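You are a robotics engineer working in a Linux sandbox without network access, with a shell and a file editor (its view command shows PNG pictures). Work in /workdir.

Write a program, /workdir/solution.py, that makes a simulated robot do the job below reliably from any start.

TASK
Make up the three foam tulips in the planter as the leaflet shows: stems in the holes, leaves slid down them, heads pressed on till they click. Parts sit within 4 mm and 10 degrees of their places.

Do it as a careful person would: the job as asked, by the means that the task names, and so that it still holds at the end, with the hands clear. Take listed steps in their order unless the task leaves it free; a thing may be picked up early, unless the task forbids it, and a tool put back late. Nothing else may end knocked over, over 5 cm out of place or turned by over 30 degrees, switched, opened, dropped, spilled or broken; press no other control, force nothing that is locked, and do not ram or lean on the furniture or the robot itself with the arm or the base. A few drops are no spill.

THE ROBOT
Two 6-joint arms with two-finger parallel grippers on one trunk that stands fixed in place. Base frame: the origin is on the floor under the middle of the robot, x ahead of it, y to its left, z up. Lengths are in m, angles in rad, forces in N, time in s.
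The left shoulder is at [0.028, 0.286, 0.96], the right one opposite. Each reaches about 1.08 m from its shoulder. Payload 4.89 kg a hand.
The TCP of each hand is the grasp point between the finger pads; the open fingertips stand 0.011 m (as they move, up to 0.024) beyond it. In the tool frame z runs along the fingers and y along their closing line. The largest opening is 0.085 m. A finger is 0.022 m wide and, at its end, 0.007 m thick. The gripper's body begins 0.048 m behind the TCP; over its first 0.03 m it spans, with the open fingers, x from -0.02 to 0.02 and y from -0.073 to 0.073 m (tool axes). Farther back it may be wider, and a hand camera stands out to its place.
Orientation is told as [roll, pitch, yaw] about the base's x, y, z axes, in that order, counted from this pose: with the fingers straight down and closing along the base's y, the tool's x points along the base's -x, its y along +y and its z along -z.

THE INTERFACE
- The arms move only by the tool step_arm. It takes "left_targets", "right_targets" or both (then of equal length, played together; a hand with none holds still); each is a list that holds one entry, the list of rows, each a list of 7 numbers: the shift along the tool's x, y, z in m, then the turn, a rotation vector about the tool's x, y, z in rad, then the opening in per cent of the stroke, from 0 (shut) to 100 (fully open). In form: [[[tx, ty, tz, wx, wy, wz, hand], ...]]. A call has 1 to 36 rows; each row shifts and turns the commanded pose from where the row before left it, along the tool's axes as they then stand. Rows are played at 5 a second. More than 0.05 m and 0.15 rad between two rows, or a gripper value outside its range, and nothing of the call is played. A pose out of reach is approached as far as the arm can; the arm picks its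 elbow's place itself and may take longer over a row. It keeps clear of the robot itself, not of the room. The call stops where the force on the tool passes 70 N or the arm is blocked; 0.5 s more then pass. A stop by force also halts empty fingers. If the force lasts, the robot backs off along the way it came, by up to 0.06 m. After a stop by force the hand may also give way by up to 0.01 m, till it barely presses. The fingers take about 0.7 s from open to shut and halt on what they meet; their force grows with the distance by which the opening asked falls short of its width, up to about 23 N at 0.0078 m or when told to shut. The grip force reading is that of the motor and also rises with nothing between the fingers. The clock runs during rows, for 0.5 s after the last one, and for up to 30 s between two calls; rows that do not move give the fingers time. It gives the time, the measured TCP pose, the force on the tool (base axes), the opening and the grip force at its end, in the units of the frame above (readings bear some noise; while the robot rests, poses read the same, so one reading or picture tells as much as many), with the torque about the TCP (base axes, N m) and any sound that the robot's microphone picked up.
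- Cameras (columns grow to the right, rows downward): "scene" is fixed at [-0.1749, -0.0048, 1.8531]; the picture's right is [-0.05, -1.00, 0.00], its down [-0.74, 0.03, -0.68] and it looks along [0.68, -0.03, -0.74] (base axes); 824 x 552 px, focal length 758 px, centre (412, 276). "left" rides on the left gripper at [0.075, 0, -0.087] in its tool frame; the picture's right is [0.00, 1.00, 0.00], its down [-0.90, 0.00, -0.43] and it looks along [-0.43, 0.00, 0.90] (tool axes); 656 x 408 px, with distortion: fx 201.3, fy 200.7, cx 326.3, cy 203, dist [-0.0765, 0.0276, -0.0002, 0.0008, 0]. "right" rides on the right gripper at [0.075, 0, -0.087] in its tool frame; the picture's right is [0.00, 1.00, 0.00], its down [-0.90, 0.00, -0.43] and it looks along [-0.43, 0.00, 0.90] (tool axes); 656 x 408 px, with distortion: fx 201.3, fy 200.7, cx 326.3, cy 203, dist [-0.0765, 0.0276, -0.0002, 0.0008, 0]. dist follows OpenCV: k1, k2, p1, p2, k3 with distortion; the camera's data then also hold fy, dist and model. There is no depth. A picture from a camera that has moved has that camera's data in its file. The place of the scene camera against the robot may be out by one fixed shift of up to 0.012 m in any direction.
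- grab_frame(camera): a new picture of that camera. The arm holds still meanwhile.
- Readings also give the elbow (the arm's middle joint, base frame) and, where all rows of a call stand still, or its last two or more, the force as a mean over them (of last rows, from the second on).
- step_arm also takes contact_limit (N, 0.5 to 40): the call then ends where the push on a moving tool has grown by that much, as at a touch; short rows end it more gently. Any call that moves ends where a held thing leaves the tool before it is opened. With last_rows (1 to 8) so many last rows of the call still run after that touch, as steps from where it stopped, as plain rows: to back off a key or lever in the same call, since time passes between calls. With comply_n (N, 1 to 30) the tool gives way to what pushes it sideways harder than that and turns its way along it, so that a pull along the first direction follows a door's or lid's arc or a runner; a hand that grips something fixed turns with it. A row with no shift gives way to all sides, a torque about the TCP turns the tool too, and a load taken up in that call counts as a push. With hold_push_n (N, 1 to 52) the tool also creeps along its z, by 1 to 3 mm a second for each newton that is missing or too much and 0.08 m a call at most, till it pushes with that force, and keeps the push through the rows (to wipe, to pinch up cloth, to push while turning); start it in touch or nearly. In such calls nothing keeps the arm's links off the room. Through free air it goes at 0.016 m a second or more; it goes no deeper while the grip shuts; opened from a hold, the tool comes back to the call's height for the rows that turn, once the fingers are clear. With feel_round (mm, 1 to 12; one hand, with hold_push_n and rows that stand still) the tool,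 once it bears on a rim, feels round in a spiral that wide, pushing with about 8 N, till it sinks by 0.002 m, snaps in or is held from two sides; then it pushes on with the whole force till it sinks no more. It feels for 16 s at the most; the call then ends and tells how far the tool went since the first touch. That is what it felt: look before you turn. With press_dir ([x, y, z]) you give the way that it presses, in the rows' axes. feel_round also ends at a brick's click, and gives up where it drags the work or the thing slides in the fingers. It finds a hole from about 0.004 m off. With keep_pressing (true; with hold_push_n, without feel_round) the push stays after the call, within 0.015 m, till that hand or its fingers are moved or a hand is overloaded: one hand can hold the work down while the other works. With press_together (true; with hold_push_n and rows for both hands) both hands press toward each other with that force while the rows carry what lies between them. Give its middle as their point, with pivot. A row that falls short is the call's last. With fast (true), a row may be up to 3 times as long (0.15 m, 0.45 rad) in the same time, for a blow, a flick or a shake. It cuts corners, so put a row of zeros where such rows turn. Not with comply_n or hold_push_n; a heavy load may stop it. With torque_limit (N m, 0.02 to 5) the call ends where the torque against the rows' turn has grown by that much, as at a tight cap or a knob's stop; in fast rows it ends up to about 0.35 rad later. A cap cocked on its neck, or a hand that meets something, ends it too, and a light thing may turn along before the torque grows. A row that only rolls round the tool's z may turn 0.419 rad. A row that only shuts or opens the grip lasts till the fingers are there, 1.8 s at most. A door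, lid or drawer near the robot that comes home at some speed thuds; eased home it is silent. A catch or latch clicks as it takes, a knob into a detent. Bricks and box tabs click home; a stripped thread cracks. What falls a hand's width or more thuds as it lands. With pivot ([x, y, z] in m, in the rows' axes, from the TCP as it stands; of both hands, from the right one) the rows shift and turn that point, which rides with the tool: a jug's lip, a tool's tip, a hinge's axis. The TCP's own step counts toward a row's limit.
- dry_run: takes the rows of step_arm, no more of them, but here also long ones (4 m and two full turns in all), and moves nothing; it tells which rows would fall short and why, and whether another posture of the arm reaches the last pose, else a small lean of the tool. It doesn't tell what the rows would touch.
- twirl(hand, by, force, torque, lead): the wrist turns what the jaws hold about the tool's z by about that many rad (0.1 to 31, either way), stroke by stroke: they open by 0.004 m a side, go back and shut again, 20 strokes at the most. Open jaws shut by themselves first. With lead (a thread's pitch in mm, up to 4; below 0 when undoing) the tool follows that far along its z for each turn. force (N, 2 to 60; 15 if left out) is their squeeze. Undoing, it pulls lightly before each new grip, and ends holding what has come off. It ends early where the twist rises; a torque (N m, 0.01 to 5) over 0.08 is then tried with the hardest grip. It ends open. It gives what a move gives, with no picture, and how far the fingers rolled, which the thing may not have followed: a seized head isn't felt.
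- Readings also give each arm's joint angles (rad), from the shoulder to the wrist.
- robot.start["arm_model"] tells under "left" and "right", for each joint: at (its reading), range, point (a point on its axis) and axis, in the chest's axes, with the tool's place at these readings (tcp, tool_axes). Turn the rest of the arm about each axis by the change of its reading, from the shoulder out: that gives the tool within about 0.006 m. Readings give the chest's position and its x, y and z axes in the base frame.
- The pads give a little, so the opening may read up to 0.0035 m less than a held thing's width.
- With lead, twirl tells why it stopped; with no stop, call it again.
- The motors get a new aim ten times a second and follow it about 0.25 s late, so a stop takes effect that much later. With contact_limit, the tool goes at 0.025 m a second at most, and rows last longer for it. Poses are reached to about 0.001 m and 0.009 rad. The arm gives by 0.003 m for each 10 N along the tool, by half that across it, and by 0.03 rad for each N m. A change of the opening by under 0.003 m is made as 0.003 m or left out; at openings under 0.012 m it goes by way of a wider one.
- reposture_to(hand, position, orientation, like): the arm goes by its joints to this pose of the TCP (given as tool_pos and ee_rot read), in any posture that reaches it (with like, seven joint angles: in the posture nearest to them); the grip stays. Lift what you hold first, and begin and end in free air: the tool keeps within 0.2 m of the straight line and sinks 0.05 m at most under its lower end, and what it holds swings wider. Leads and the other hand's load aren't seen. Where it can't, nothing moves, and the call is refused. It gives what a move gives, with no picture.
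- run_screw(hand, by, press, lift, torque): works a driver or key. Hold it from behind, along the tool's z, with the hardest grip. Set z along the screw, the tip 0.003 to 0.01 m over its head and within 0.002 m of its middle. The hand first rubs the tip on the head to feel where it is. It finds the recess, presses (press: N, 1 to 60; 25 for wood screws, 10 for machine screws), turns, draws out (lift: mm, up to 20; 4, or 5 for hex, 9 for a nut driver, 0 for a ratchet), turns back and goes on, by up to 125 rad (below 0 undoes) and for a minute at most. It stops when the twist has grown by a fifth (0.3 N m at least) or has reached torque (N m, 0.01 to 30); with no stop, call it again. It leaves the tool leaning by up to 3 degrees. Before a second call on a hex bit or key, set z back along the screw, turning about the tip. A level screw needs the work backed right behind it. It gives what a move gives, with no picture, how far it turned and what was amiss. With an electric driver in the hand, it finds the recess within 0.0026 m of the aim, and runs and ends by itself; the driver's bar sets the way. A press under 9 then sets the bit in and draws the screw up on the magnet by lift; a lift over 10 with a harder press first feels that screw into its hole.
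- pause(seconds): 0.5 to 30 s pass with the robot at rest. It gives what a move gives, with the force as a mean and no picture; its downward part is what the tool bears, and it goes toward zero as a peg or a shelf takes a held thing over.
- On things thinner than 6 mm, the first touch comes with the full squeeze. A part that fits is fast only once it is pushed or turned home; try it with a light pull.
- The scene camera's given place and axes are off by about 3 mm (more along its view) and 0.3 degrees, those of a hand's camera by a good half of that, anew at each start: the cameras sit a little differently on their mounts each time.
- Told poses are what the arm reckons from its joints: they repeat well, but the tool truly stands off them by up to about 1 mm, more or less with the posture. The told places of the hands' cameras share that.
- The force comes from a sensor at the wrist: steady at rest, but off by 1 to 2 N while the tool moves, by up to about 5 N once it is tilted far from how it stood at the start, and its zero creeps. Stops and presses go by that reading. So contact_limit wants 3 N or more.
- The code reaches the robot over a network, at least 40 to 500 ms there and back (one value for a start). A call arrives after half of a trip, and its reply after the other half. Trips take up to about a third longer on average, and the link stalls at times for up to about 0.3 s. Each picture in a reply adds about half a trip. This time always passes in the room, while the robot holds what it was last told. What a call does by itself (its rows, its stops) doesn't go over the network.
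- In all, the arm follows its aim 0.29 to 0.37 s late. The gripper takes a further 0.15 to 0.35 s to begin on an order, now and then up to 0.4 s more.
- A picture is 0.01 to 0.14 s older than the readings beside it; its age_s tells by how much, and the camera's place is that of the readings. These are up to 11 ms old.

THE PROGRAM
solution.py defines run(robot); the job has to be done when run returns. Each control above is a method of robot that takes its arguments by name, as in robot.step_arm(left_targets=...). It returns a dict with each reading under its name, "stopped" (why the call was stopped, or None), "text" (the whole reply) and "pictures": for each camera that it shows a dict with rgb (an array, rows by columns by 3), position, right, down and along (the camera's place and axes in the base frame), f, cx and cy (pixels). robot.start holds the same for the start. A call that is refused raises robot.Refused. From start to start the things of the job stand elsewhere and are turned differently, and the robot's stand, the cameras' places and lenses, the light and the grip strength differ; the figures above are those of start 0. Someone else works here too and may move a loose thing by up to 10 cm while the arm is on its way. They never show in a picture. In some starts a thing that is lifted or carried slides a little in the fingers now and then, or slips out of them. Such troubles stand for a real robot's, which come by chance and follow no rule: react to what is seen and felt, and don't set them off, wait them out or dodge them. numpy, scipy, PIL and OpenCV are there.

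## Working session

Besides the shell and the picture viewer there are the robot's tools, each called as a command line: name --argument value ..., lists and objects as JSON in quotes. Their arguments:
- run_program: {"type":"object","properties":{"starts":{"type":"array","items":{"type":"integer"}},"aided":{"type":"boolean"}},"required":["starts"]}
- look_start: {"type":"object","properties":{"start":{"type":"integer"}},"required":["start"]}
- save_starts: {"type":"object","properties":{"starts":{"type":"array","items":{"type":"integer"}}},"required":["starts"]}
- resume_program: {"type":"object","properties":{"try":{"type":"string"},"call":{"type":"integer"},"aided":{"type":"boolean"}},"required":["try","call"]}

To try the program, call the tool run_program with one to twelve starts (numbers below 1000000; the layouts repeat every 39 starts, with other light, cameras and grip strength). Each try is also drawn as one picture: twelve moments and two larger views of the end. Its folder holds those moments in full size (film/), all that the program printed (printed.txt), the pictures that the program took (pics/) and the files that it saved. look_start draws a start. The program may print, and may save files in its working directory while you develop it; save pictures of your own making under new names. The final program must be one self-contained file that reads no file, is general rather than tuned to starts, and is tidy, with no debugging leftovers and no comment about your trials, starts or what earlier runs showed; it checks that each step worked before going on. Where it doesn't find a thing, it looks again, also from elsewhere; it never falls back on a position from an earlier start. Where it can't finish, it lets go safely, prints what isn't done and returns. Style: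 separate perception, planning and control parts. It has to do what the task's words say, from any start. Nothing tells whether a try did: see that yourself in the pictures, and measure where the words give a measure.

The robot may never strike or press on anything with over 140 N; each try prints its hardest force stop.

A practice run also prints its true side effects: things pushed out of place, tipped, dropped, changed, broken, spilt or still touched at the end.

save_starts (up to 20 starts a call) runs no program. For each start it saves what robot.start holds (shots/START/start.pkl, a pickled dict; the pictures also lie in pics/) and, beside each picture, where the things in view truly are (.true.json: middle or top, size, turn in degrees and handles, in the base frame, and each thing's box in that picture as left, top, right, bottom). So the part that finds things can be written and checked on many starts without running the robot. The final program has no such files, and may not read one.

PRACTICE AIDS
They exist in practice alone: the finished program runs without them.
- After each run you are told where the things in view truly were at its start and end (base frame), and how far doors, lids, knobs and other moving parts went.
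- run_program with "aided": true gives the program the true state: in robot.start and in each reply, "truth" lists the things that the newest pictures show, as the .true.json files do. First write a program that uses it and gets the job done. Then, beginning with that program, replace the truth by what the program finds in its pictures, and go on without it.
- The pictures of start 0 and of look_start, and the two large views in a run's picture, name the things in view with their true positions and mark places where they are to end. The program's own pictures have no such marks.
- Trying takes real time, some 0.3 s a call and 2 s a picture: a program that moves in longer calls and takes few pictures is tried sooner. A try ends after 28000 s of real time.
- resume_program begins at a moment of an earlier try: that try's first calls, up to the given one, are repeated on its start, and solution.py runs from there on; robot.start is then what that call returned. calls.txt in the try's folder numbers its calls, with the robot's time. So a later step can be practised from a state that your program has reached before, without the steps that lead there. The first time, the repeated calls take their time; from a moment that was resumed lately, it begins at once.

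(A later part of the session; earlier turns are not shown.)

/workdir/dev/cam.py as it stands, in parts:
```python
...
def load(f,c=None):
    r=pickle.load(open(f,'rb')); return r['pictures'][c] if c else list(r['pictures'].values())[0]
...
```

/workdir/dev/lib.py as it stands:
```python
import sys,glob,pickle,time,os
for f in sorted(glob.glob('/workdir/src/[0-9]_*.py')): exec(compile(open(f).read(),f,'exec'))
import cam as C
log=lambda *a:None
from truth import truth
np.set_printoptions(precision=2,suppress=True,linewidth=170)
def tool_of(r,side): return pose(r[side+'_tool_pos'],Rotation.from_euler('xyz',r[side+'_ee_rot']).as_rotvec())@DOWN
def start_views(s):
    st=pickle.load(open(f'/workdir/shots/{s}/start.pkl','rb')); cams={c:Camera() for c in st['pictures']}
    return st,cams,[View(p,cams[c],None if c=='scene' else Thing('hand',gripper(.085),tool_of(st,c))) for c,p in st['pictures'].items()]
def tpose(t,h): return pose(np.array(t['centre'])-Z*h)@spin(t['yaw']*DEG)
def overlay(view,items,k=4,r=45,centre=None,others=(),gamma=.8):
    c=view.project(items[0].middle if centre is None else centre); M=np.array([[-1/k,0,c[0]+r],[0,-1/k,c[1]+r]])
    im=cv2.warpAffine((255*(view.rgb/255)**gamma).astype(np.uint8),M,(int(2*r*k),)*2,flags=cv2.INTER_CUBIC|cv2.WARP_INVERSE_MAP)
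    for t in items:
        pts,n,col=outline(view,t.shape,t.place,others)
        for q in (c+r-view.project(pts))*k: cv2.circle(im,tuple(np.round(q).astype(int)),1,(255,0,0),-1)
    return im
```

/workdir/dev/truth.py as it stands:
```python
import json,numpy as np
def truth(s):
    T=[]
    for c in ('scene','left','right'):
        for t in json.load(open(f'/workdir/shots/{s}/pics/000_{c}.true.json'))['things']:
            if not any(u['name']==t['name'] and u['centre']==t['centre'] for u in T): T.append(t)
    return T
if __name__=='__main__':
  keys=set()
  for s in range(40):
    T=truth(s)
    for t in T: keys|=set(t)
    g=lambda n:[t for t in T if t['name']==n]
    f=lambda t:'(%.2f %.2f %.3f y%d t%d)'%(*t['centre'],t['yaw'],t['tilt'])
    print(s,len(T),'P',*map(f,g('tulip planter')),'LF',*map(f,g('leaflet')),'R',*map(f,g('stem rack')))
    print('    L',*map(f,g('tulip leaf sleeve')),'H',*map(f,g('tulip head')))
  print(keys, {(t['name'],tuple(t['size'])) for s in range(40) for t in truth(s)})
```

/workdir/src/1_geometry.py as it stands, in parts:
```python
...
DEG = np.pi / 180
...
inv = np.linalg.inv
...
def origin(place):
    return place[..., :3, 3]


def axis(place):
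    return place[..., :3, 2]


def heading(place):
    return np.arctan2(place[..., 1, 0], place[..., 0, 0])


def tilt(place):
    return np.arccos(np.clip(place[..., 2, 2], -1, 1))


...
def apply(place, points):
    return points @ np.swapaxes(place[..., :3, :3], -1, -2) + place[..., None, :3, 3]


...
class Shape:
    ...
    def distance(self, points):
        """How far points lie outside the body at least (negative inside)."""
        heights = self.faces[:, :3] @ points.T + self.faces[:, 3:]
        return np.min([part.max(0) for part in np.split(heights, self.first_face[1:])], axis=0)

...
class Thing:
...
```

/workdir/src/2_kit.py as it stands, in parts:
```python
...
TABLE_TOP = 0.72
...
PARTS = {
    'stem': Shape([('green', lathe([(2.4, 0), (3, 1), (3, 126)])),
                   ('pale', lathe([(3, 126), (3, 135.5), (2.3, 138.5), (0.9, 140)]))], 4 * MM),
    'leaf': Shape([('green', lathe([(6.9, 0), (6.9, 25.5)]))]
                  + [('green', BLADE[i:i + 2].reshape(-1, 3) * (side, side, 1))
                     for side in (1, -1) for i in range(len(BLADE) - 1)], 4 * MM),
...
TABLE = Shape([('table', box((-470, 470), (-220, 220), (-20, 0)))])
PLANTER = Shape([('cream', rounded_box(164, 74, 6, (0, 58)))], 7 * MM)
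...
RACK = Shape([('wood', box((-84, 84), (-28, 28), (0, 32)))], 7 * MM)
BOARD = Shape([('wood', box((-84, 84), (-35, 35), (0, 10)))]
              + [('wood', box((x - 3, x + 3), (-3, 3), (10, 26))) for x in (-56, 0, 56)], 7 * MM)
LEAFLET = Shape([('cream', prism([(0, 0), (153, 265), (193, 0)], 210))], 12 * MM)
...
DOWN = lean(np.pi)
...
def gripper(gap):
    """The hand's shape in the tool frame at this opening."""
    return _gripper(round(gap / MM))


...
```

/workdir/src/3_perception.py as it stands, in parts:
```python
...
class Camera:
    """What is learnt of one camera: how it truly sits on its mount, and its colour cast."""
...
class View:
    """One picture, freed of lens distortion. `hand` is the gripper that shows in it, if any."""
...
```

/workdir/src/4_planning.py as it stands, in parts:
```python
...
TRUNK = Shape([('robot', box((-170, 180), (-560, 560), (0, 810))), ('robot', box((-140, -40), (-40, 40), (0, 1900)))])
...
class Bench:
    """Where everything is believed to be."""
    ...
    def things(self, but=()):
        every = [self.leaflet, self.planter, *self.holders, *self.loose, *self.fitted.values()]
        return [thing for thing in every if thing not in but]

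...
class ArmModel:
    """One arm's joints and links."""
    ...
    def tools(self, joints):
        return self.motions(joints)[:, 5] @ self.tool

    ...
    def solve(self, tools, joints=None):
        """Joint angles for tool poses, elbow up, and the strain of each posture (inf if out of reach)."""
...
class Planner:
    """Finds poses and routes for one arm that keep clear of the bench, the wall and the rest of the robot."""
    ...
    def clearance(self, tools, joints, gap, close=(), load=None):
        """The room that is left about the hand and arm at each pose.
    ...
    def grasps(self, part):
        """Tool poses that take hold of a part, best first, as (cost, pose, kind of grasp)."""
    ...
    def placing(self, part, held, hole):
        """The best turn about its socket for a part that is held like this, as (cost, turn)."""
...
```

```bash
cd /workdir; grep -v '    mv' runs/010_start0/log.txt | cut -c1-230 | head -150
```

```text
  0 p2  bench 0.88 <planter e[-0.1 -2.9 0.0] t0.0/0.0 y179.0> <leaflet e[-7.5 1.4 -0.5] t0.0/0.0 y-1.0>
 19 p11 planter 0.92 4 27 0.13 0.05 [2.2 2.2 0.6] [-0.0 -0.0 -0.0]
 19 p11 planter <planter e[-1.7 -0.5 0.1] t0.0/0.0 y-0.4>
 19 p11   cand yellow 0.87 0.98 <yellow e[-1.6 -0.7 -0.8] t99.1/98.0>
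 19 p11   cand yellow 0.59 0.92 <yellow e[2.2 -10.9 -7.0] t37.2/98.0>
 19 p11   cand yellow 0.45 0.96 <yellow e[-2.0 -1.8 0.3] t148.0/98.0>
 19 p11   cand yellow 0.43 0.93 <yellow e[-1.4 -3.9 -9.6] t1.4/98.0>
 19 p11   cand yellow 0.42 0.94 <yellow e[-0.3 -10.3 5.9] t123.1/98.0>
 19 p11   cand pink 0.88 0.97 <pink e[-2.9 -1.3 -0.2] t1.7/0.0>
 19 p11   cand pink 0.86 0.97 <pink e[-2.9 -1.3 -0.1] t0.8/0.0>
 19 p11   cand pink 0.55 0.93 <pink e[-2.8 -2.9 12.4] t167.3/0.0>
 19 p11   cand pink 0.53 0.93 <pink e[-4.6 5.5 -4.1] t60.0/0.0>
 19 p11   cand pink 0.40 0.92 <pink e[-2.0 -3.6 1.5] t108.4/0.0>
 19 p11   cand white 0.78 0.95 <white e[-1.5 -0.7 -1.2] t0.4/0.0>
 19 p11   cand white 0.77 0.96 <white e[-1.5 -0.8 -1.2] t0.7/0.0>
 19 p11   cand white 0.44 0.89 <white e[-1.0 -1.7 11.6] t171.8/0.0>
 19 p11   cand white 0.29 0.83 <white e[-3.9 0.9 8.7] t143.8/0.0>
 19 p11   cand white 0.22 0.76 <white e[2.7 -5.6 9.1] t123.9/0.0>
 19 p11   cand leaf 0.83 0.93 <leaf e[-2.2 -0.9 0.4] t0.4/0.0 y-0.2>
 19 p11   cand leaf 0.78 0.93 <leaf e[-1.3 -1.2 0.2] t0.1/0.0 y0.7>
 19 p11   cand leaf 0.78 0.92 <leaf e[-1.5 -1.0 0.0] t0.1/0.0 y0.4>
 19 p11   cand leaf 0.27 0.79 <leaf e[-9.0 8.6 23.1] t134.3/0.0 y-4.0>
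 19 p11   cand leaf 0.26 0.81 <leaf e[-4.3 2.5 0.4] t24.1/0.0 y3.0>
 19 p11   cand leaf 0.25 0.79 <leaf e[-7.9 8.0 16.6] t126.2/0.0 y-6.7>
 19 p11   cand leaf 0.20 0.79 <leaf e[-10.6 9.5 14.9] t149.5/0.0 y-8.6>
 19 p11   cand stem 0.84 0.97 <stem e[-2.0 -0.6 -0.7] t1.8/1.0>
 19 p11   cand stem 0.83 0.97 <stem e[-1.2 -0.2 -0.8] t1.6/1.0>
 19 p11   cand stem 0.82 0.97 <stem e[-1.5 -0.3 -0.9] t1.5/1.0>
 19 p11   cand stem 0.13 0.63 <stem e[-11.5 -17.8 -51.5] t130.4/1.0>
 19 p11   cand stem 0.08 0.61 <stem e[-19.6 -21.7 -35.4] t68.7/1.0>
 19 p11   cand stem 0.08 0.63 <stem e[13.0 -1.7 -41.2] t70.3/1.0>
 19 p11   cand stem 0.08 0.75 <stem e[31.1 -0.4 -54.3] t39.4/1.0>
 19 p11 stock <rack e[-5.9 1.2 0.0] t0.0/0.0> <board e[0.3 -5.5 0.0] t0.0/0.0> <board e[-2.5 -3.6 3.0] t0.0/0.0> <yellow e[-1.6 -0.7 -0.8] t99.1/98.0> <pink e[-2.9 -1.3 -0.2] t1.7/0.0> <white e[-1.5 -0.7 -1.2] t0.4/0.0> <leaf e[-2
 19 p11 PICK <stem e[-2.0 -0.6 -0.7] t1.8/1.0> 0 0.06 0.00
 22 p12   pres pl:1.00 ra:1.00 le:1.00 st:0.52 st:0.63 st:0.85
 22 p12   refit 0.57 0.52 <stem e[-2.3 -0.4 -0.7] t1.7/1.0>
 33 p17   cand yellow 0.84 0.97 <yellow e[-1.6 -0.8 -0.6] t98.6/98.0>
 33 p17   cand yellow 0.60 0.91 <yellow e[2.5 -11.3 -6.8] t43.3/98.0>
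 33 p17   cand yellow 0.40 0.96 <yellow e[-1.7 -2.8 0.6] t149.2/98.0>
 33 p17   cand yellow 0.38 0.90 <yellow e[-1.0 -5.3 -7.4] t0.6/98.0>
 33 p17   cand yellow 0.33 0.94 <yellow e[-0.9 -12.1 8.1] t129.7/98.0>
 33 p17   cand pink 0.83 0.95 <pink e[-2.7 -2.0 0.2] t1.4/0.0>
 33 p17   cand pink 0.82 0.95 <pink e[-2.8 -1.8 0.0] t2.8/0.0>
 33 p17   cand pink 0.67 0.94 <pink e[-2.1 -1.1 -1.3] t16.8/0.0>
 33 p17   cand pink 0.52 0.88 <pink e[-4.0 6.9 -4.1] t65.1/0.0>
 33 p17   cand pink 0.46 0.94 <pink e[-2.6 -4.6 7.8] t149.4/0.0>
 33 p17   cand white 0.74 0.94 <white e[-1.2 -0.9 -1.1] t0.3/0.0>
 33 p17   cand white 0.74 0.94 <white e[-1.4 -1.0 -1.1] t0.4/0.0>
 33 p17   cand white 0.72 0.94 <white e[-1.7 -1.2 -1.0] t0.9/0.0>
 33 p17   cand white 0.42 0.89 <white e[-0.8 -2.7 12.7] t168.4/0.0>
 33 p17   cand white 0.36 0.83 <white e[-6.9 4.1 3.3] t70.6/0.0>
 33 p17   cand leaf 0.83 0.91 <leaf e[-1.9 -1.2 0.3] t0.3/0.0 y-0.4>
 33 p17   cand leaf 0.83 0.96 <leaf e[-1.5 -1.0 0.2] t0.0/0.0 y0.6>
 33 p17   cand leaf 0.82 0.94 <leaf e[-1.6 -1.0 0.2] t0.1/0.0 y0.4>
 33 p17   cand leaf 0.33 0.84 <leaf e[-8.8 5.8 16.4] t80.1/0.0 y22.9>
 33 p17   cand leaf 0.32 0.84 <leaf e[-1.2 -0.0 11.8] t60.5/0.0 y2.0>
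 33 p17   cand leaf 0.28 0.82 <leaf e[-4.1 2.5 11.9] t118.7/0.0 y2.0>
 33 p17   cand leaf 0.26 0.82 <leaf e[-2.0 -1.8 13.4] t52.5/0.0 y-15.0>
 33 p17   cand stem 0.79 0.95 <stem e[-1.2 -0.7 -0.5] t1.0/1.0>
 33 p17   cand stem 0.75 0.95 <stem e[-0.6 -0.5 -0.9] t0.9/1.0>
 33 p17   cand stem 0.75 0.95 <stem e[-1.0 -0.3 -0.6] t1.0/1.0>
 33 p17   cand stem 0.22 0.79 <stem e[-4.3 -10.4 -56.6] t123.4/1.0>
 33 p17   cand stem 0.15 0.65 <stem e[28.1 5.3 -69.5] t50.6/1.0>
 33 p17   cand stem 0.12 0.64 <stem e[19.3 -7.7 -54.6] t27.0/1.0>
 33 p17   cand stem 0.11 0.65 <stem e[16.3 1.4 -40.7] t82.0/1.0>
 33 p17 stock <rack [895.3 -193.8 736.0] t0 y18> <board e[-1.8 -3.4 0.0] t0.0/0.0> <board e[-4.7 -5.7 3.0] t0.0/0.0> <yellow e[-1.6 -0.8 -0.6] t98.6/98.0> <pink e[-2.7 -2.0 0.2] t1.4/0.0> <white e[-1.2 -0.9 -1.1] t0.3/0.0> <leaf e
 33 p17 PICK <stem e[-1.2 -0.7 -0.5] t1.0/1.0> 0 0.08 0.00
 36 p18   pres pl:1.00 ra:1.00 st:0.81
 36 p18   refit 0.71 0.81 <stem e[-1.0 -0.9 -0.5] t1.0/1.0>
 42 p19   held 0.46 0.92 6.00 <stem e[-0.7 -0.0 0.4] t0.4/1.0> d [-0.1 -0.1 -0.4] [0.6 -0.3 0.1]
 44 p20   held 0.57 0.93 6.00 <stem e[0.1 -0.6 1.9] t0.3/1.0> d [-0.8 -0.1 -1.8] [-0.0 0.1 0.1]
 44 p20   planter 0.91 [0.1 -0.2 -0.0] -0.02
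 44 p20   hole [-0.2 -0.2 -2.0]
 46 p21   held 0.60 0.92 6.00 <stem e[-0.3 -0.0 2.0] t1.8/1.0> d [-0.3 -0.4 -0.5] [-0.7 1.8 0.5]
 46 p21   planter 0.90 [0.2 0.3 -0.0] -0.12
 46 p21   hole [0.5 -0.2 -2.0]
 51 p21   ENTER 0 False 11.60 [-0.7 1.0 1.1]
 53 p21   HOME [-0.2 -0.6 46.0] [0.1 0.3 1.5] 
 56 p22   DONE 0.77 1.00 <stem e[-1.6 -0.5 0.1] t0.5/0.0> off [0.0 -0.1 0.0] [-0.3 -0.3 0.0]
 56 p22 PICK <stem e[-1.6 -1.5 -0.9] t0.9/1.0> 2 0.84 15.00
 58 p23   pres ra:1.00 st:1.00 st:1.00
 58 p23   refit 0.79 1.00 <stem e[-0.3 -0.7 -0.9] t0.8/1.0>
 64 p24   held 0.54 0.96 6.00 <stem e[0.3 -0.4 -0.0] t0.4/1.0> d [-0.2 -0.3 -0.6] [0.2 -0.3 -0.5]
 66 p25   held 0.58 0.96 6.00 <stem e[0.3 -0.5 -0.5] t0.7/1.0> d [-0.0 -0.2 0.2] [0.1 0.7 -0.2]
 66 p25   planter 0.91 [0.2 0.2 -0.0] 0.01
 66 p25   hole [-0.0 -0.3 -2.0]
 68 p26   held 0.65 0.93 6.00 <stem e[-0.3 -0.3 -0.1] t0.8/1.0> d [-0.3 -0.1 -0.5] [-0.4 0.3 0.9]
 68 p26   planter 0.83 [-0.2 0.3 -0.0] -0.09
 68 p26   hole [0.0 -0.6 -2.0]
 70 p26   ENTER 0 False 10.80 [0.2 1.2 1.0]
 72 p26   HOME [-0.0 -0.3 47.8] [0.0 0.5 2.1] 
 75 p27   DONE 0.84 1.00 <stem e[-1.6 -0.3 0.1] t1.0/1.0> off [0.2 0.5 -0.0] [1.0 -0.3 0.0]
 75 p27 PICK <stem e[-1.0 -0.3 -0.6] t1.0/2.0> 1 1.57 15.00
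 77 p28   pres ra:1.00 st:1.00
 77 p28   refit 0.86 1.00 <stem e[-0.2 0.1 -0.6] t1.1/2.0>
 83 p29   held 0.62 1.00 6.00 <stem e[-0.0 -0.7 0.0] t0.9/2.0> d [-0.2 -0.4 -0.6] [0.2 0.3 -0.2]
 85 p30   held 0.71 1.00 5.50 <stem e[-0.6 -0.1 3.0] t0.9/1.0> d [-0.6 0.3 -0.7] [-0.2 0.6 0.5]
 85 p30   planter 0.90 [0.1 0.2 -0.0] -0.07
 85 p30   hole [0.0 0.1 -2.0]
 87 p31   held 0.70 1.00 5.50 <stem e[-0.4 -0.6 2.2] t0.6/0.0> d [-0.1 -0.0 -0.1] [0.0 0.4 0.1]
 87 p31   planter 0.86 [-0.1 0.1 -0.0] 0.01
 87 p31   hole [0.6 -0.1 -2.0]
 89 p31   ENTER 0 False 10.70 [-0.6 0.6 1.1]
 91 p31   HOME [-0.0 -0.3 25.6] [-0.4 0.1 1.6] 
 94 p32   DONE 0.83 1.00 <stem e[-1.8 -0.6 0.1] t0.1/0.0> off [0.1 -0.0 0.0] [0.1 -0.1 -0.0]
 94 p32 PICK <leaf e[-1.9 -1.2 0.3] t0.3/0.0 y-0.4> 1 0.22 0.00
 97 p33   pres bo:1.00 pi:1.00 le:0.94
 97 p33   refit 0.77 0.97 <leaf e[-1.6 -0.8 0.3] t0.3/0.0 y-0.1>
103 p34   held 0.82 1.00 18.70 <leaf e[-2.3 -0.2 1.3] t0.9/0.0 y-0.3> d [0.7 -0.8 -2.0] [-0.6 -1.1 -0.8]
105 p35   held 0.84 1.00 18.70 <leaf e[-2.8 -1.0 2.5] t0.4/1.0 y-0.0> d [0.9 0.3 -0.6] [0.2 0.1 -0.3]
105 p35   planter 0.91 [0.1 -0.3 -0.0] -0.07
105 p35   stem 0.66 <stem e[-1.8 -0.6 0.1] t0.1/0.0> [0.0 -0.3 0.0]
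107 p36   held 0.84 1.00 18.70 <leaf e[-3.1 -0.9 2.7] t0.3/1.0 y0.4> d [0.6 -0.0 -0.6] [-0.0 -0.2 0.2]
107 p36   planter 0.91 [-0.0 -0.1 -0.0] -0.08
107 p36   stem 0.74 <stem e[-1.8 -0.3 0.1] t0.3/0.0> [-0.0 -0.2 0.0]
109 p36   ENTER 0 False 10.58 [0.1 0.1 0.7]
110 p36   HOME [0.4 -0.3 28.3] [-0.2 0.0 0.6] 
113 p37   DONE 0.82 1.00 <leaf e[-1.3 -0.8 0.8] t0.5/0.0 y0.1> off [0.1 -0.2 0.2] [0.4 0.4 -7.4]
113 p37 PICK <leaf e[-1.6 -1.0 0.2] t0.1/0.0 y0.4> 0 6.74 45.00
115 p38   pres bo:1.00 ye:0.97 wh:1.00 le:1.00 le:1.00
115 p38   refit 0.87 1.00 <leaf e[-1.0 -1.0 0.1] t0.1/0.0 y-0.4>
121 p39   held 0.86 1.00 18.70 <leaf e[-2.4 0.4 0.3] t2.0/0.0 y-2.0> d [0.5 -0.3 -1.4] [-0.0 -1.8 0.9]
123 p40   held 0.87 1.00 18.70 <leaf e[-3.8 -0.8 -0.3] t3.1/2.0 y-0.4> d [0.9 0.1 -0.6] [-0.1 -3.0 0.2]
123 p40   planter 0.78 [0.0 0.1 -0.0] -0.16
123 p40   stem 0.64 <stem e[-2.5 -0.9 0.1] t0.1/0.0> [0.2 0.1 0.0]
125 p41   held 0.87 1.00 18.70 <leaf e[-4.9 -1.5 0.5] t1.8/1.0 y0.0> d [0.7 0.2 -0.5] [-0.0 -1.7 -0.6]
125 p41   planter 0.76 [-0.1 0.2 -0.0] -0.12
125 p41   stem 0.68 <stem e[-2.6 -0.9 0.1] t0.1/0.0> [0.0 -0.1 -0.0]
128 p41   ENTER 0 False 10.59 [-1.0 -0.1 0.6]
129 p41   HOME [0.4 -0.2 27.5] [-0.9 -0.3 0.9] 
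132 p42   DONE 0.83 1.00 <leaf e[-2.1 -0.5 0.3] t0.9/0.0 y-0.7> off [-0.1 -0.2 -0.3] [0.3 -0.9 -1.3]
132 p42 PICK <leaf e[-1.5 -1.0 0.2] t0.0/0.0 y0.6> 2 3.05 0.00
134 p43   pres pl:1.00 bo:1.00 ye:1.00 wh:1.00 le:0.97 le:1.00
134 p43   refit 0.82 0.97 <leaf e[-1.0 -1.2 0.2] t0.1/0.0 y0.0>
143 p44   held 0.86 1.00 16.00 <leaf e[-2.1 0.2 1.4] t0.4/1.0 y-0.5> d [1.0 -0.5 -1.3] [-0.4 -0.1 0.6]
145 p45   held 0.79 1.00 16.00 <leaf e[-1.6 -0.3 1.4] t0.9/1.0 y0.2> d [0.5 0.0 -0.6] [-0.1 1.1 -0.7]
145 p45   planter 0.88 [0.4 -0.1 -0.0] 0.02
145 p45   stem 0.58 <stem e[-1.4 -0.4 0.1] t0.9/1.0> [-0.2 -1.7 -0.0]
147 p46   held 0.79 1.00 16.00 <leaf e[-2.4 -0.4 1.0] t0.5/1.0 y1.9> d [0.6 -0.0 0.4] [-0.2 -0.7 -1.2]
147 p46   planter 0.87 [0.0 0.0 -0.0] 0.02
147 p46   stem 0.64 <stem e[-1.4 -0.4 0.1] t0.9/1.0> [-0.3 -1.7 -0.0]
150 p46   ENTER 0 False 10.42 [-0.1 -0.1 1.1]
151 p46   HOME [0.0 -0.3 28.5] [0.0 -0.1 0.4] 
154 p47   DONE 0.80 1.00 <leaf e[-1.2 -0.1 0.9] t0.9/0.0 y-0.2> off [0.0 -0.1 0.3] [0.1 0.9 -1.8]
154 p47 PICK <pink e[-2.7 -2.0 0.2] t1.4/0.0> 0 1.05 15.00
157 p48   pres bo:1.00 bo:1.00 pi:1.00
157 p48   refit 0.72 1.00 <pink e[-1.9 -1.4 0.2] t1.1/0.0>
163 p49   held 0.58 1.00 30.50 <pink e[-1.2 -0.6 -1.2] t1.4/1.0> d [1.3 -0.7 1.0] [0.3 -1.0 -0.9]
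165 p50   held 0.58 1.00 30.50 <pink e[-1.5 -0.4 -0.7] t3.6/1.0> d [-1.4 -0.8 -0.6] [-1.1 3.2 0.1]
165 p50   planter 0.88 [0.4 -0.0 -0.0] 0.01
```

View /workdir/runs/010_start0/film.png

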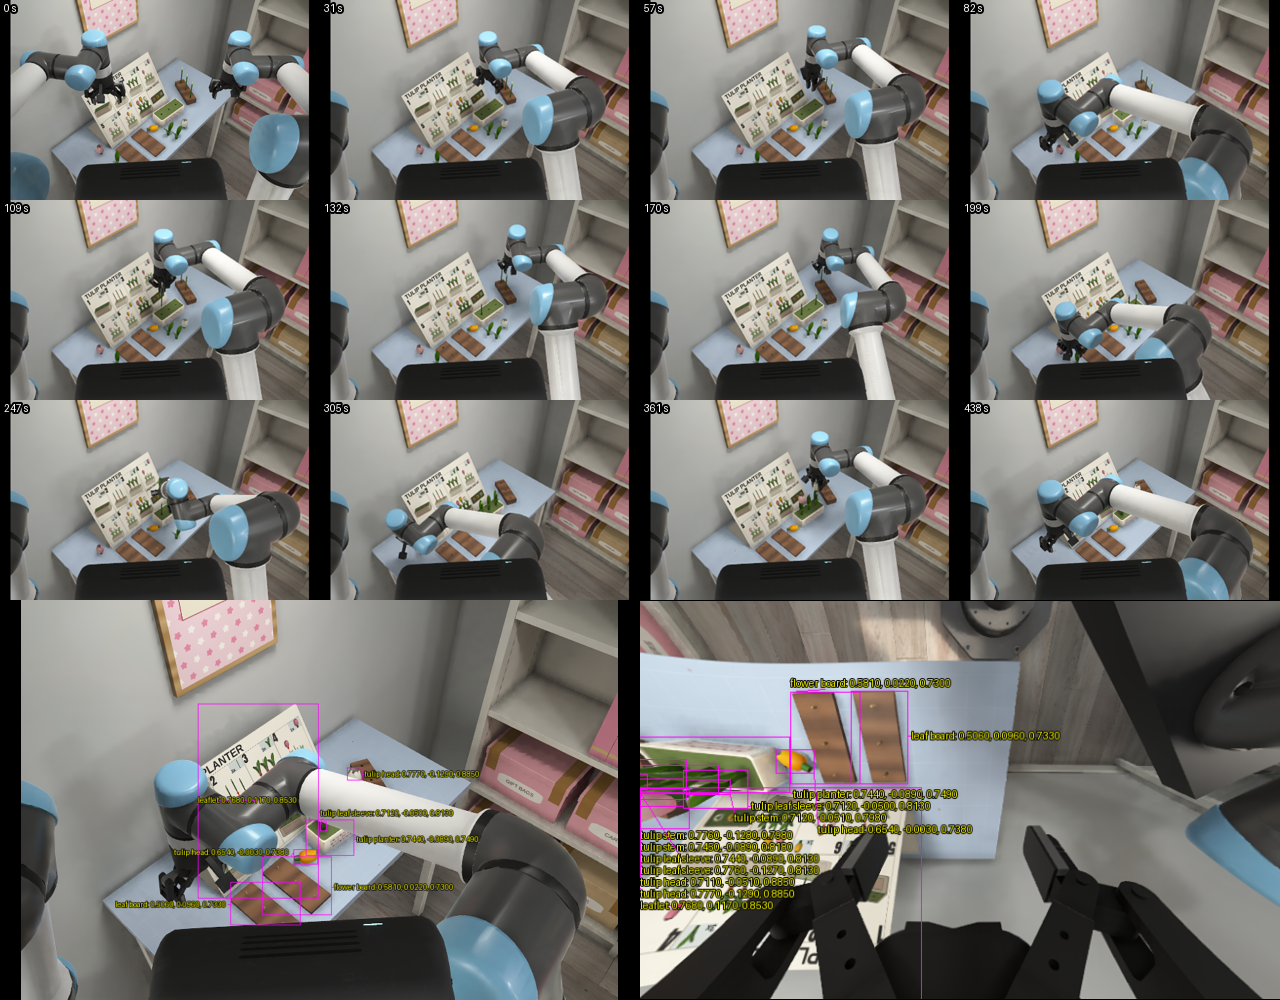

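```bash
cd /workdir; grep -v '    mv\|cand' runs/010_start0/log.txt | cut -c1-200 | sed -n '86,125p'; grep '    mv' runs/010_start0/log.txt | cut -c1-200 | sed -n '1,3p;18,34p;108,128p'
```

```text
154 p47   DONE 0.80 1.00 <leaf e[-1.2 -0.1 0.9] t0.9/0.0 y-0.2> off [0.0 -0.1 0.3] [0.1 0.9 -1.8]
154 p47 PICK <pink e[-2.7 -2.0 0.2] t1.4/0.0> 0 1.05 15.00
157 p48   pres bo:1.00 bo:1.00 pi:1.00
157 p48   refit 0.72 1.00 <pink e[-1.9 -1.4 0.2] t1.1/0.0>
163 p49   held 0.58 1.00 30.50 <pink e[-1.2 -0.6 -1.2] t1.4/1.0> d [1.3 -0.7 1.0] [0.3 -1.0 -0.9]
165 p50   held 0.58 1.00 30.50 <pink e[-1.5 -0.4 -0.7] t3.6/1.0> d [-1.4 -0.8 -0.6] [-1.1 3.2 0.1]
165 p50   planter 0.88 [0.4 -0.0 -0.0] 0.01
165 p50   stem 0.52 <stem e[-2.3 -0.9 0.1] t0.5/0.0> [0.7 0.7 -0.0]
167 p51   held 0.59 1.00 33.50 <pink e[-1.2 -0.6 -0.5] t1.4/3.0> d [-0.2 0.0 0.0] [0.2 -1.3 -0.3]
167 p51   planter 0.89 [0.3 -0.3 -0.0] -0.15
167 p51   stem 0.55 <stem e[-2.3 -0.9 0.1] t0.5/0.0> [0.6 0.7 -0.0]
170 p51   ENTER 0 False 11.14 [-0.4 -0.8 0.5]
172 p51   HOME [-0.8 -0.7 19.4] [-0.1 -0.7 14.1] 
175 p52   DONE 0.63 1.00 <pink e[-1.5 -1.1 -0.1] t0.7/1.0> off [0.3 -1.1 0.9] [0.6 0.2 0.0]
175 p52 PICK <white e[-1.2 -0.9 -1.1] t0.3/0.0> 2 0.02 0.00
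177 p53   pres pl:1.00 ye:1.00 wh:1.00 st:1.00 le:1.00 le:0.81 le:1.00
177 p53   refit 0.75 1.00 <white e[-1.1 -1.0 -1.1] t0.5/0.0>
183 p54   held 0.64 1.00 30.00 <white e[-0.3 -0.6 -1.1] t1.8/0.0> d [-0.7 -0.1 0.4] [1.4 0.9 1.1]
185 p55   held 0.57 1.00 30.00 <white e[-0.3 -0.7 -1.6] t0.4/1.0> d [-0.0 -0.3 0.5] [0.4 0.2 0.2]
185 p55   planter 0.82 [-0.8 -0.3 -0.0] -0.06
185 p55   stem 0.50 <stem e[-2.5 -1.1 0.1] t0.5/0.0> [0.5 0.8 -0.0]
187 p56   held 0.70 1.00 33.50 <white e[-0.2 -0.6 -1.6] t1.6/2.0> d [0.1 0.1 -1.1] [0.6 1.5 -0.5]
187 p56   planter 0.77 [-0.3 -0.2 0.0] -0.22
187 p56   stem 0.56 <stem e[-2.3 -1.1 0.1] t0.7/0.0> [0.8 1.1 -0.0]
189 p56   ENTER 0 False 11.33 [-0.1 -0.1 1.0]
191 p56   HOME [-2.1 -0.5 21.5] [0.2 0.2 11.5] 
194 p57   DONE 0.66 1.00 <white e[-1.0 -0.8 -0.4] t1.2/1.0> off [2.0 0.2 0.5] [-0.1 1.2 0.0]
205 p62 stock <rack [899.1 -195.7 736.0] t0 y18> <board e[-1.8 -3.4 0.0] t0.0/0.0> <board e[-4.7 -5.7 3.0] t0.0/0.0> <yellow e[-1.9 -0.6 -0.6] t97.5/98.0>
215 p67 stock <rack [899.1 -195.7 736.0] t0 y18> <board e[-1.8 -3.4 0.0] t0.0/0.0> <board e[-4.7 -5.7 3.0] t0.0/0.0> <yellow e[-2.0 -0.7 -0.1] t97.2/98.0>
225 p72 stock <rack [899.1 -195.7 736.0] t0 y18> <board e[0.3 -5.5 0.0] t0.0/0.0> <board e[-4.7 -5.7 3.0] t0.0/0.0> <yellow e[-1.7 -0.6 -0.7] t97.4/98.0>
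225 p72 EXC Traceback (most recent call last):
  File "solution.py", line 1533, in run
    tap.job = Job(tap); tap.job.run()
                        ~~~~~~~~~~~^^
  File "solution.py", line 1454, in run
    raise Setback('gave up')
<run_path>.Setback: gave up

225 p72 real 649.91 cpu 38.03
  1 p2      mv 28  e [-0.0 -0.3 0.6] 0.22 F [0.4 0.1 -0.4] gap 85.30 0.10 t 7.80  
  2 p2      mv 13  e [-0.2 -0.8 -0.4] 0.36 F [-0.5 0.2 0.2] gap 85.30 0.10 t 11.50  
  4 p3      mv 9  e [0.1 0.2 0.1] 0.30 F [0.0 -0.1 0.6] gap 85.30 0.10 t 14.70  
 32 p16     mv 9  e [-0.0 0.7 -0.5] 0.13 F [0.0 -0.3 0.4] gap 85.30 0.00 t 81.60  
 34 p17     mv 2  e [0.1 -0.1 0.0] 0.00 F [0.0 -0.3 0.6] gap 24.00 0.10 t 89.80  
 35 p17     mv 24  e [0.2 -0.1 2.3] 0.43 F [-0.6 0.4 0.5] gap 24.00 0.10 t 95.60  
 37 p18     mv 2  e [0.2 0.0 -0.1] 0.36 F [0.1 0.2 0.4] gap 24.00 0.00 t 97.30  
 38 p18     mv 14 5 e [0.0 0.1 -0.0] 0.31 F [-0.4 0.0 0.9] gap 24.00 0.00 t 101.00  
 39 p18     mv 2  e [-0.1 -0.1 0.2] 0.42 F [-0.1 -0.1 1.0] gap 24.00 0.10 t 102.30  
 40 p18     mv 2  e [0.0 0.2 0.1] 0.54 F [0.0 0.9 1.2] gap 6.00 21.20 t 104.00  
 41 p18     mv 5  e [-0.1 -0.4 -0.4] 0.17 F [0.1 -0.5 0.0] gap 6.00 21.20 t 105.90  
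 43 p19     mv 11  e [1.0 0.2 1.0] 0.18 F [0.4 -0.1 0.2] gap 6.00 20.90 t 109.40  
 45 p20     mv 4  e [-0.4 0.0 -0.6] 0.34 F [-0.2 -0.6 0.4] gap 6.00 20.60 t 111.50  
 47 p21     mv 3  e [-0.0 -0.4 0.5] 0.30 F [-0.2 0.0 0.6] gap 6.00 21.20 t 113.40  
 48 p21     mv 2  e [-0.1 0.4 0.1] 0.30 F [-0.2 0.0 0.6] gap 6.00 21.20 t 114.70  
 49 p21     mv 2  e [-0.2 0.4 -0.0] 0.26 F [-0.3 -0.1 0.7] gap 6.00 21.60 t 116.10  
 50 p21     mv 2  e [0.6 -0.4 0.1] 0.33 F [-0.2 -0.1 0.5] gap 6.00 21.40 t 117.30  
 51 p21     mv 9 3.50 e [-0.3 0.2 -0.6] 0.31 F [-0.7 1.0 1.1] gap 6.00 21.00 t 120.00  
 52 p21     mv 8 6 e [0.5 0.2 0.6] 0.35 F [0.1 0.1 0.9] gap 6.00 21.90 t 122.60  
 53 p21     mv 6 3.50 e [0.5 0.0 7.0] 0.35 F [0.1 0.3 1.5] gap 6.00 20.90 t 124.30 stopped in row 5 (right hand): the force on the tool changed by as much as was asked; the commanded pose now lies on 
152 p46     mv 2  e [0.0 0.0 0.0] 0.00 F [0.0 -0.4 0.5] gap 31.20 0.10 t 295.90  
153 p46     mv 5  e [0.2 0.2 0.5] 0.00 F [0.0 -0.3 0.2] gap 31.20 0.00 t 297.80  
155 p47     mv 2  e [0.0 -0.1 -0.1] 0.00 F [0.0 -0.4 0.3] gap 47.30 0.00 t 300.10  
156 p47     mv 20  e [0.7 0.9 -1.0] 0.20 F [-0.3 -0.2 0.5] gap 47.30 0.00 t 305.10  
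158 p48     mv 2  e [0.5 -0.0 0.0] 0.41 F [-0.3 -0.3 0.1] gap 47.30 0.00 t 306.80  
159 p48     mv 14 5 e [-0.0 -1.0 -0.4] 0.14 F [-0.5 -0.6 0.8] gap 47.30 0.10 t 310.50  
160 p48     mv 2  e [0.2 0.0 0.6] 0.14 F [-0.3 -0.5 0.5] gap 47.30 0.30 t 311.80  
161 p48     mv 2  e [-0.2 0.4 -1.1] 0.00 F [-0.4 -0.5 0.5] gap 30.50 1.30 t 313.50  
162 p48     mv 5  e [0.6 -0.1 0.9] 0.00 F [-0.5 -0.1 0.1] gap 30.50 2.70 t 315.40  
164 p49     mv 17  e [0.0 -0.6 -1.7] 0.18 F [-0.4 -0.6 -0.4] gap 30.50 1.90 t 320.20  
166 p50     mv 4  e [0.1 -0.3 -0.7] 0.22 F [-0.5 -0.8 0.2] gap 33.50 9.00 t 323.10  
168 p51     mv 3  e [0.4 0.5 0.5] 0.23 F [-0.5 -1.1 0.6] gap 33.50 8.60 t 325.00  
169 p51     mv 2  e [-0.2 -0.2 -0.0] 0.23 F [-0.3 -0.6 0.5] gap 33.50 8.40 t 326.30  
170 p51     mv 9 3.50 e [-0.3 -0.1 -0.1] 0.23 F [-0.4 -0.8 0.5] gap 33.50 8.40 t 329.00  
171 p51     mv 2  e [0.6 -0.0 -0.1] 0.69 F [-0.6 -0.9 0.6] gap 33.50 8.30 t 330.30  
172 p51     mv 17 23 e [0.4 0.7 8.6] 0.49 F [-0.1 -0.7 14.1] gap 33.30 10.90 t 334.60  
173 p51     mv 2  e [-0.3 0.1 0.4] 0.11 F [0.0 -0.6 0.2] gap 47.30 0.00 t 337.10  
174 p51     mv 5  e [0.4 -1.2 -7.6] 0.49 F [0.0 -0.7 0.0] gap 47.30 0.00 t 338.90  
176 p52     mv 11  e [-1.4 0.6 -0.1] 0.23 F [0.4 0.1 0.7] gap 47.30 0.00 t 342.90  
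178 p53     mv 2  e [0.2 -0.2 -0.1] 0.11 F [-0.1 -0.1 0.5] gap 47.30 0.10 t 344.60  
179 p53     mv 14 5 e [0.9 0.1 -0.3] 0.11 F [0.0 0.0 0.7] gap 47.30 0.20 t 348.30  
```

```bash
cd /workdir/dev; cat > rec.py <<'E'
from lib import *
SH={'table':TABLE,'leaflet':LEAFLET,'planter':PLANTER,'rack':RACK,'board':BOARD,**PARTS}
class FakeArm:
    def __init__(s,st,side):
        s.model=ArmModel(st,side); s.tool=tool_of(st,side); s.joints=np.array(st[side+'_joint angles'])[s.model.used]; s.gap=.085; s.side=side
    def goto(s,T,q=None):
        s.tool=T; s.joints=s.model.solve(T[None])[0][0] if q is None else q
class Rec:
    def __init__(s,d):
        d=glob.glob('/workdir/runs/'+d)[0]; s.r=pickle.load(open(d+'/rec.pkl','rb')); s.pics=s.r['pics']; s.start=s.r['start']; s.cams={c:Camera() for c in('scene','left','right')}
    def view(s,i,own=True):
        p=s.pics[i]; p['rgb']=cv2.imdecode(p['png'],1); c=p['side']; cam=s.cams[c]
        if own and c!='scene':
            q=[q for q in s.pics if q['side']==c][-1]
            if 'seat' in q: cam.seat=q['seat']; cam.cast=q['cast']
        hand=None if c=='scene' else Thing('hand',gripper(p.get('gap',.085)),p['tool'] if 'tool' in p else tool_of(s.start,c))
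        v=View(p,cam,hand); v.p=p; return v
    def bench(s,i):
        p=s.pics[i]; T=[Thing(n,SH[n],P) for n,P in p['things']]; B=Bench(T[0].place,T[1].place,T[2].place); k=len(p['fitted'])
        rest=T[3:len(T)-k]; B.holders=[t for t in rest if t.name in('rack','board')]; B.loose=[t for t in rest if t.name in PARTS]
        B.fitted=dict(zip(p['fitted'],T[len(T)-k:])); B.surveyed=True; return B
    def planner(s,i):
        p=s.pics[i]; w=p['side']; o='left' if w=='right' else 'right'; A={k:FakeArm(s.start,k) for k in(w,o)}
        q=A[o].model.parked; A[o].goto(A[o].model.tools(q[None])[0],q); A[w].goto(p['tool']); A[w].gap=p['gap']
        return Planner(A[w],A[o],s.bench(i))
E
cat > t19.py <<'E'
from rec import *
R=Rec('010_start0')
for i in range(3,12): T=R.pics[i]['tool']; print(i,origin(T),round(heading(T@DOWN)/DEG),round(tilt(T@DOWN)/DEG))
P=R.planner(72); B=P.bench; y=B.loose[0]; print(y.name,origin(y.place),axis(y.place))
G=P.grasps(y); print(len(G),[(round(c,1),round(k[0]/DEG)) for c,g,k in G])
for c,g,k in G[:6]: print(P.placing(y,inv(g)@y.place,1))
E
python t19.py; grep -h "stopped in row" ../runs/010_start0/log.txt | head -1 | cut -c100-400
```

```text
3 [ 0.9  -0.31  1.01] 45 5
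4 [ 0.77 -0.18  1.01] 45 5
5 [ 0.65 -0.06  1.01] 45 5
6 [0.52 0.07 1.01] 45 5
7 [0.4  0.19 1.01] 45 5
8 [ 0.74 -0.09  0.94] -45 5
9 [ 0.7  -0.14  0.93] 45 25
10 [ 0.76 -0.08  0.94] 45 5
11 [ 0.75 -0.1   0.94] 135 5
yellow [0.64 0.02 0.74] [ 0.27 -0.96 -0.13]
0 []
 (right hand): the force on the tool changed by as much as was asked; the commanded pose now lies on the row's line, as far along as the tool got 
```

```bash
cd /workdir/dev; cat >> rec.py <<'E'
def why(P,tool,gap,close=()):
    q,st=P.model.solve(tool[None]); hand=gripper(gap); out={'strain':round(float(st[0]),1),'all':round(float(P.clearance(tool[None],q,gap,close)[0])*1e3,1)}
    out['floor']=round((apply(tool,np.vstack(hand.corners))[:,2].min()-TABLE_TOP)*1e3,1)
    balls=P.model.balls(q)[0]
    for t in P.bench.things():
        pts=apply(inv(tool),t.cloud); d=hand.distance(pts); b=(cKDTree(t.cloud).query(balls)[0]-P.model.ball_radii).min()
        if d.min()<.012: out[t.name+'@']=(round(d.min()*1e3,1),np.round(pts[d.argmin()]*1e3).tolist())
        if b<.025: out[t.name+'_arm']=round(b*1e3)
    out['trunk']=round(float((TRUNK.distance(balls[8:])-P.model.ball_radii[8:]).min())*1e3)
    return {k:(float(v) if isinstance(v,np.floating) else v) for k,v in out.items()}
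E
cat > t19.py <<'E'
from rec import *
R=Rec('010_start0')
P=R.planner(72); B=P.bench; y=B.loose[0]
old=P.rate
def rate(tools,stages,close=()):
    for T in tools:
        if abs(T[2,1])<.3: print(round(tilt(T@DOWN)/DEG),round(T[2,1],2),why(P,T,.047,close))
    return old(tools,stages,close)
P.rate=rate; P.grasps(y)
E
python t19.py | sed 's/np.float64//g' | cut -c1-250
```

```text
57 0.0 {'strain': 0.3, 'all': -12.5, 'floor': 4.0, 'planter@': ((-12.1), [-17.0, 20.0, -88.0]), 'yellow@': ((6.3), [3.0, -17.0, 17.0]), 'stem@': ((-9.0), [5.0, 46.0, -57.0]), 'leaf@': ((-12.5), [0.0, 50.0, -57.0]), 'pink@': ((10.1), [94.0, 25.0, -115
47 0.0 {'strain': 0.0, 'all': -13.2, 'floor': 4.2, 'planter@': ((-10.9), [-2.0, 50.0, -48.0]), 'yellow@': ((6.3), [3.0, -17.0, 16.0]), 'stem@': ((-11.1), [1.0, 47.0, -63.0]), 'leaf@': ((-13.2), [0.0, 51.0, -64.0]), 'pink@': ((10.1), [70.0, 25.0, -129
37 0.0 {'strain': 0.0, 'all': -11.5, 'floor': 4.8, 'planter@': ((-10.1), [-3.0, 38.0, -21.0]), 'yellow@': ((6.3), [4.0, -17.0, 16.0]), 'stem@': ((-10.2), [-3.0, 45.0, -71.0]), 'leaf@': ((-11.5), [-2.0, 50.0, -67.0]), 'pink@': ((0.5), [29.0, 32.0, -13
27 0.0 {'strain': 0.0, 'all': -12.5, 'floor': 5.7, 'planter@': ((-7.4), [-8.0, 32.0, -29.0]), 'board@': ((10.7), [19.0, -37.0, 32.0]), 'yellow@': ((6.3), [4.0, 17.0, 16.0]), 'stem@': ((-2.1), [-1.0, 41.0, -106.0]), 'leaf@': ((-11.9), [-2.0, 16.0, -11
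17 0.0 {'strain': 0.0, 'all': -15.3, 'floor': 7.0, 'planter@': ((-4.6), [-15.0, 32.0, -27.0]), 'board@': ((11.1), [22.0, -37.0, 29.0]), 'yellow@': ((6.3), [4.0, -17.0, 14.0]), 'stem@': ((3.0), [-30.0, 41.0, -79.0]), 'leaf@': ((-10.2), [-18.0, 28.0, -
49 0.26 {'strain': 0.0, 'all': -13.2, 'floor': 2.1, 'planter@': ((-8.0), [-2.0, 39.0, -18.0]), 'board@': ((12.0), [15.0, -40.0, 33.0]), 'yellow@': ((5.0), [-2.0, -18.0, 22.0]), 'stem@': ((-7.6), [-4.0, 56.0, -57.0]), 'leaf@': ((-13.2), [0.0, 51.0, -6
40 0.26 {'strain': 0.0, 'all': -12.7, 'floor': 2.3, 'planter@': ((-7.5), [-10.0, 33.0, -29.0]), 'board@': ((10.1), [18.0, -40.0, 30.0]), 'yellow@': ((5.1), [-0.0, -18.0, 21.0]), 'stem@': ((-6.3), [-7.0, 61.0, -68.0]), 'leaf@': ((-12.7), [1.0, 53.0, -
31 0.26 {'strain': 0.0, 'all': -7.4, 'floor': 2.5, 'planter@': ((-5.8), [-13.0, 31.0, -26.0]), 'board@': ((9.8), [21.0, -40.0, 26.0]), 'yellow@': ((5.3), [1.0, -18.0, 21.0]), 'stem@': ((-0.2), [-13.0, 65.0, -74.0]), 'leaf@': ((-7.4), [-6.0, 53.0, -71
23 0.26 {'strain': 0.0, 'all': -2.1, 'floor': 2.6, 'planter@': ((-2.1), [-17.0, 37.0, -22.0]), 'board@': ((8.6), [20.0, -37.0, 28.0]), 'yellow@': ((5.6), [3.0, -18.0, 19.0]), 'stem@': ((10.5), [-24.0, 70.0, -83.0]), 'leaf@': ((2.7), [-21.0, 41.0, -10
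49 -0.26 {'strain': 0.0, 'all': -39.9, 'floor': 2.1, 'planter@': ((-11.1), [-2.0, 49.0, -62.0]), 'yellow@': ((5.2), [-3.0, 18.0, 22.0]), 'stem@': ((-9.3), [1.0, 33.0, -130.0]), 'stem_arm': 21, 'leaf@': ((-17.3), [-13.0, 20.0, -174.0]), 'leaf_arm': 5,
40 -0.26 {'strain': 0.0, 'all': -44.9, 'floor': 2.3, 'planter@': ((-10.0), [-3.0, 38.0, -19.0]), 'yellow@': ((5.3), [-1.0, 18.0, 22.0]), 'stem@': ((-19.7), [7.0, 20.0, -168.0]), 'stem_arm': 6, 'leaf@': ((7.9), [-42.0, 25.0, -164.0]), 'leaf_arm': 22, 
31 -0.26 {'strain': 0.0, 'all': -19.1, 'floor': 2.5, 'planter@': ((-9.6), [2.0, 50.0, -42.0]), 'yellow@': ((5.4), [1.0, 18.0, 22.0]), 'stem@': ((-15.4), [-19.0, 19.0, -171.0]), 'stem_arm': 8, 'leaf@': ((8.1), [-72.0, 31.0, -150.0]), 'pink@': ((-39.8)
23 -0.26 {'strain': 0.0, 'all': -10.3, 'floor': 2.6, 'planter@': ((-8.7), [0.0, 51.0, -41.0]), 'yellow@': ((5.7), [3.0, 18.0, 21.0]), 'stem@': ((-0.1), [-58.0, 24.0, -144.0]), 'leaf@': ((-12.8), [-17.0, 5.0, -87.0]), 'pink@': ((-38.5), [-2.0, 0.0, -1
```

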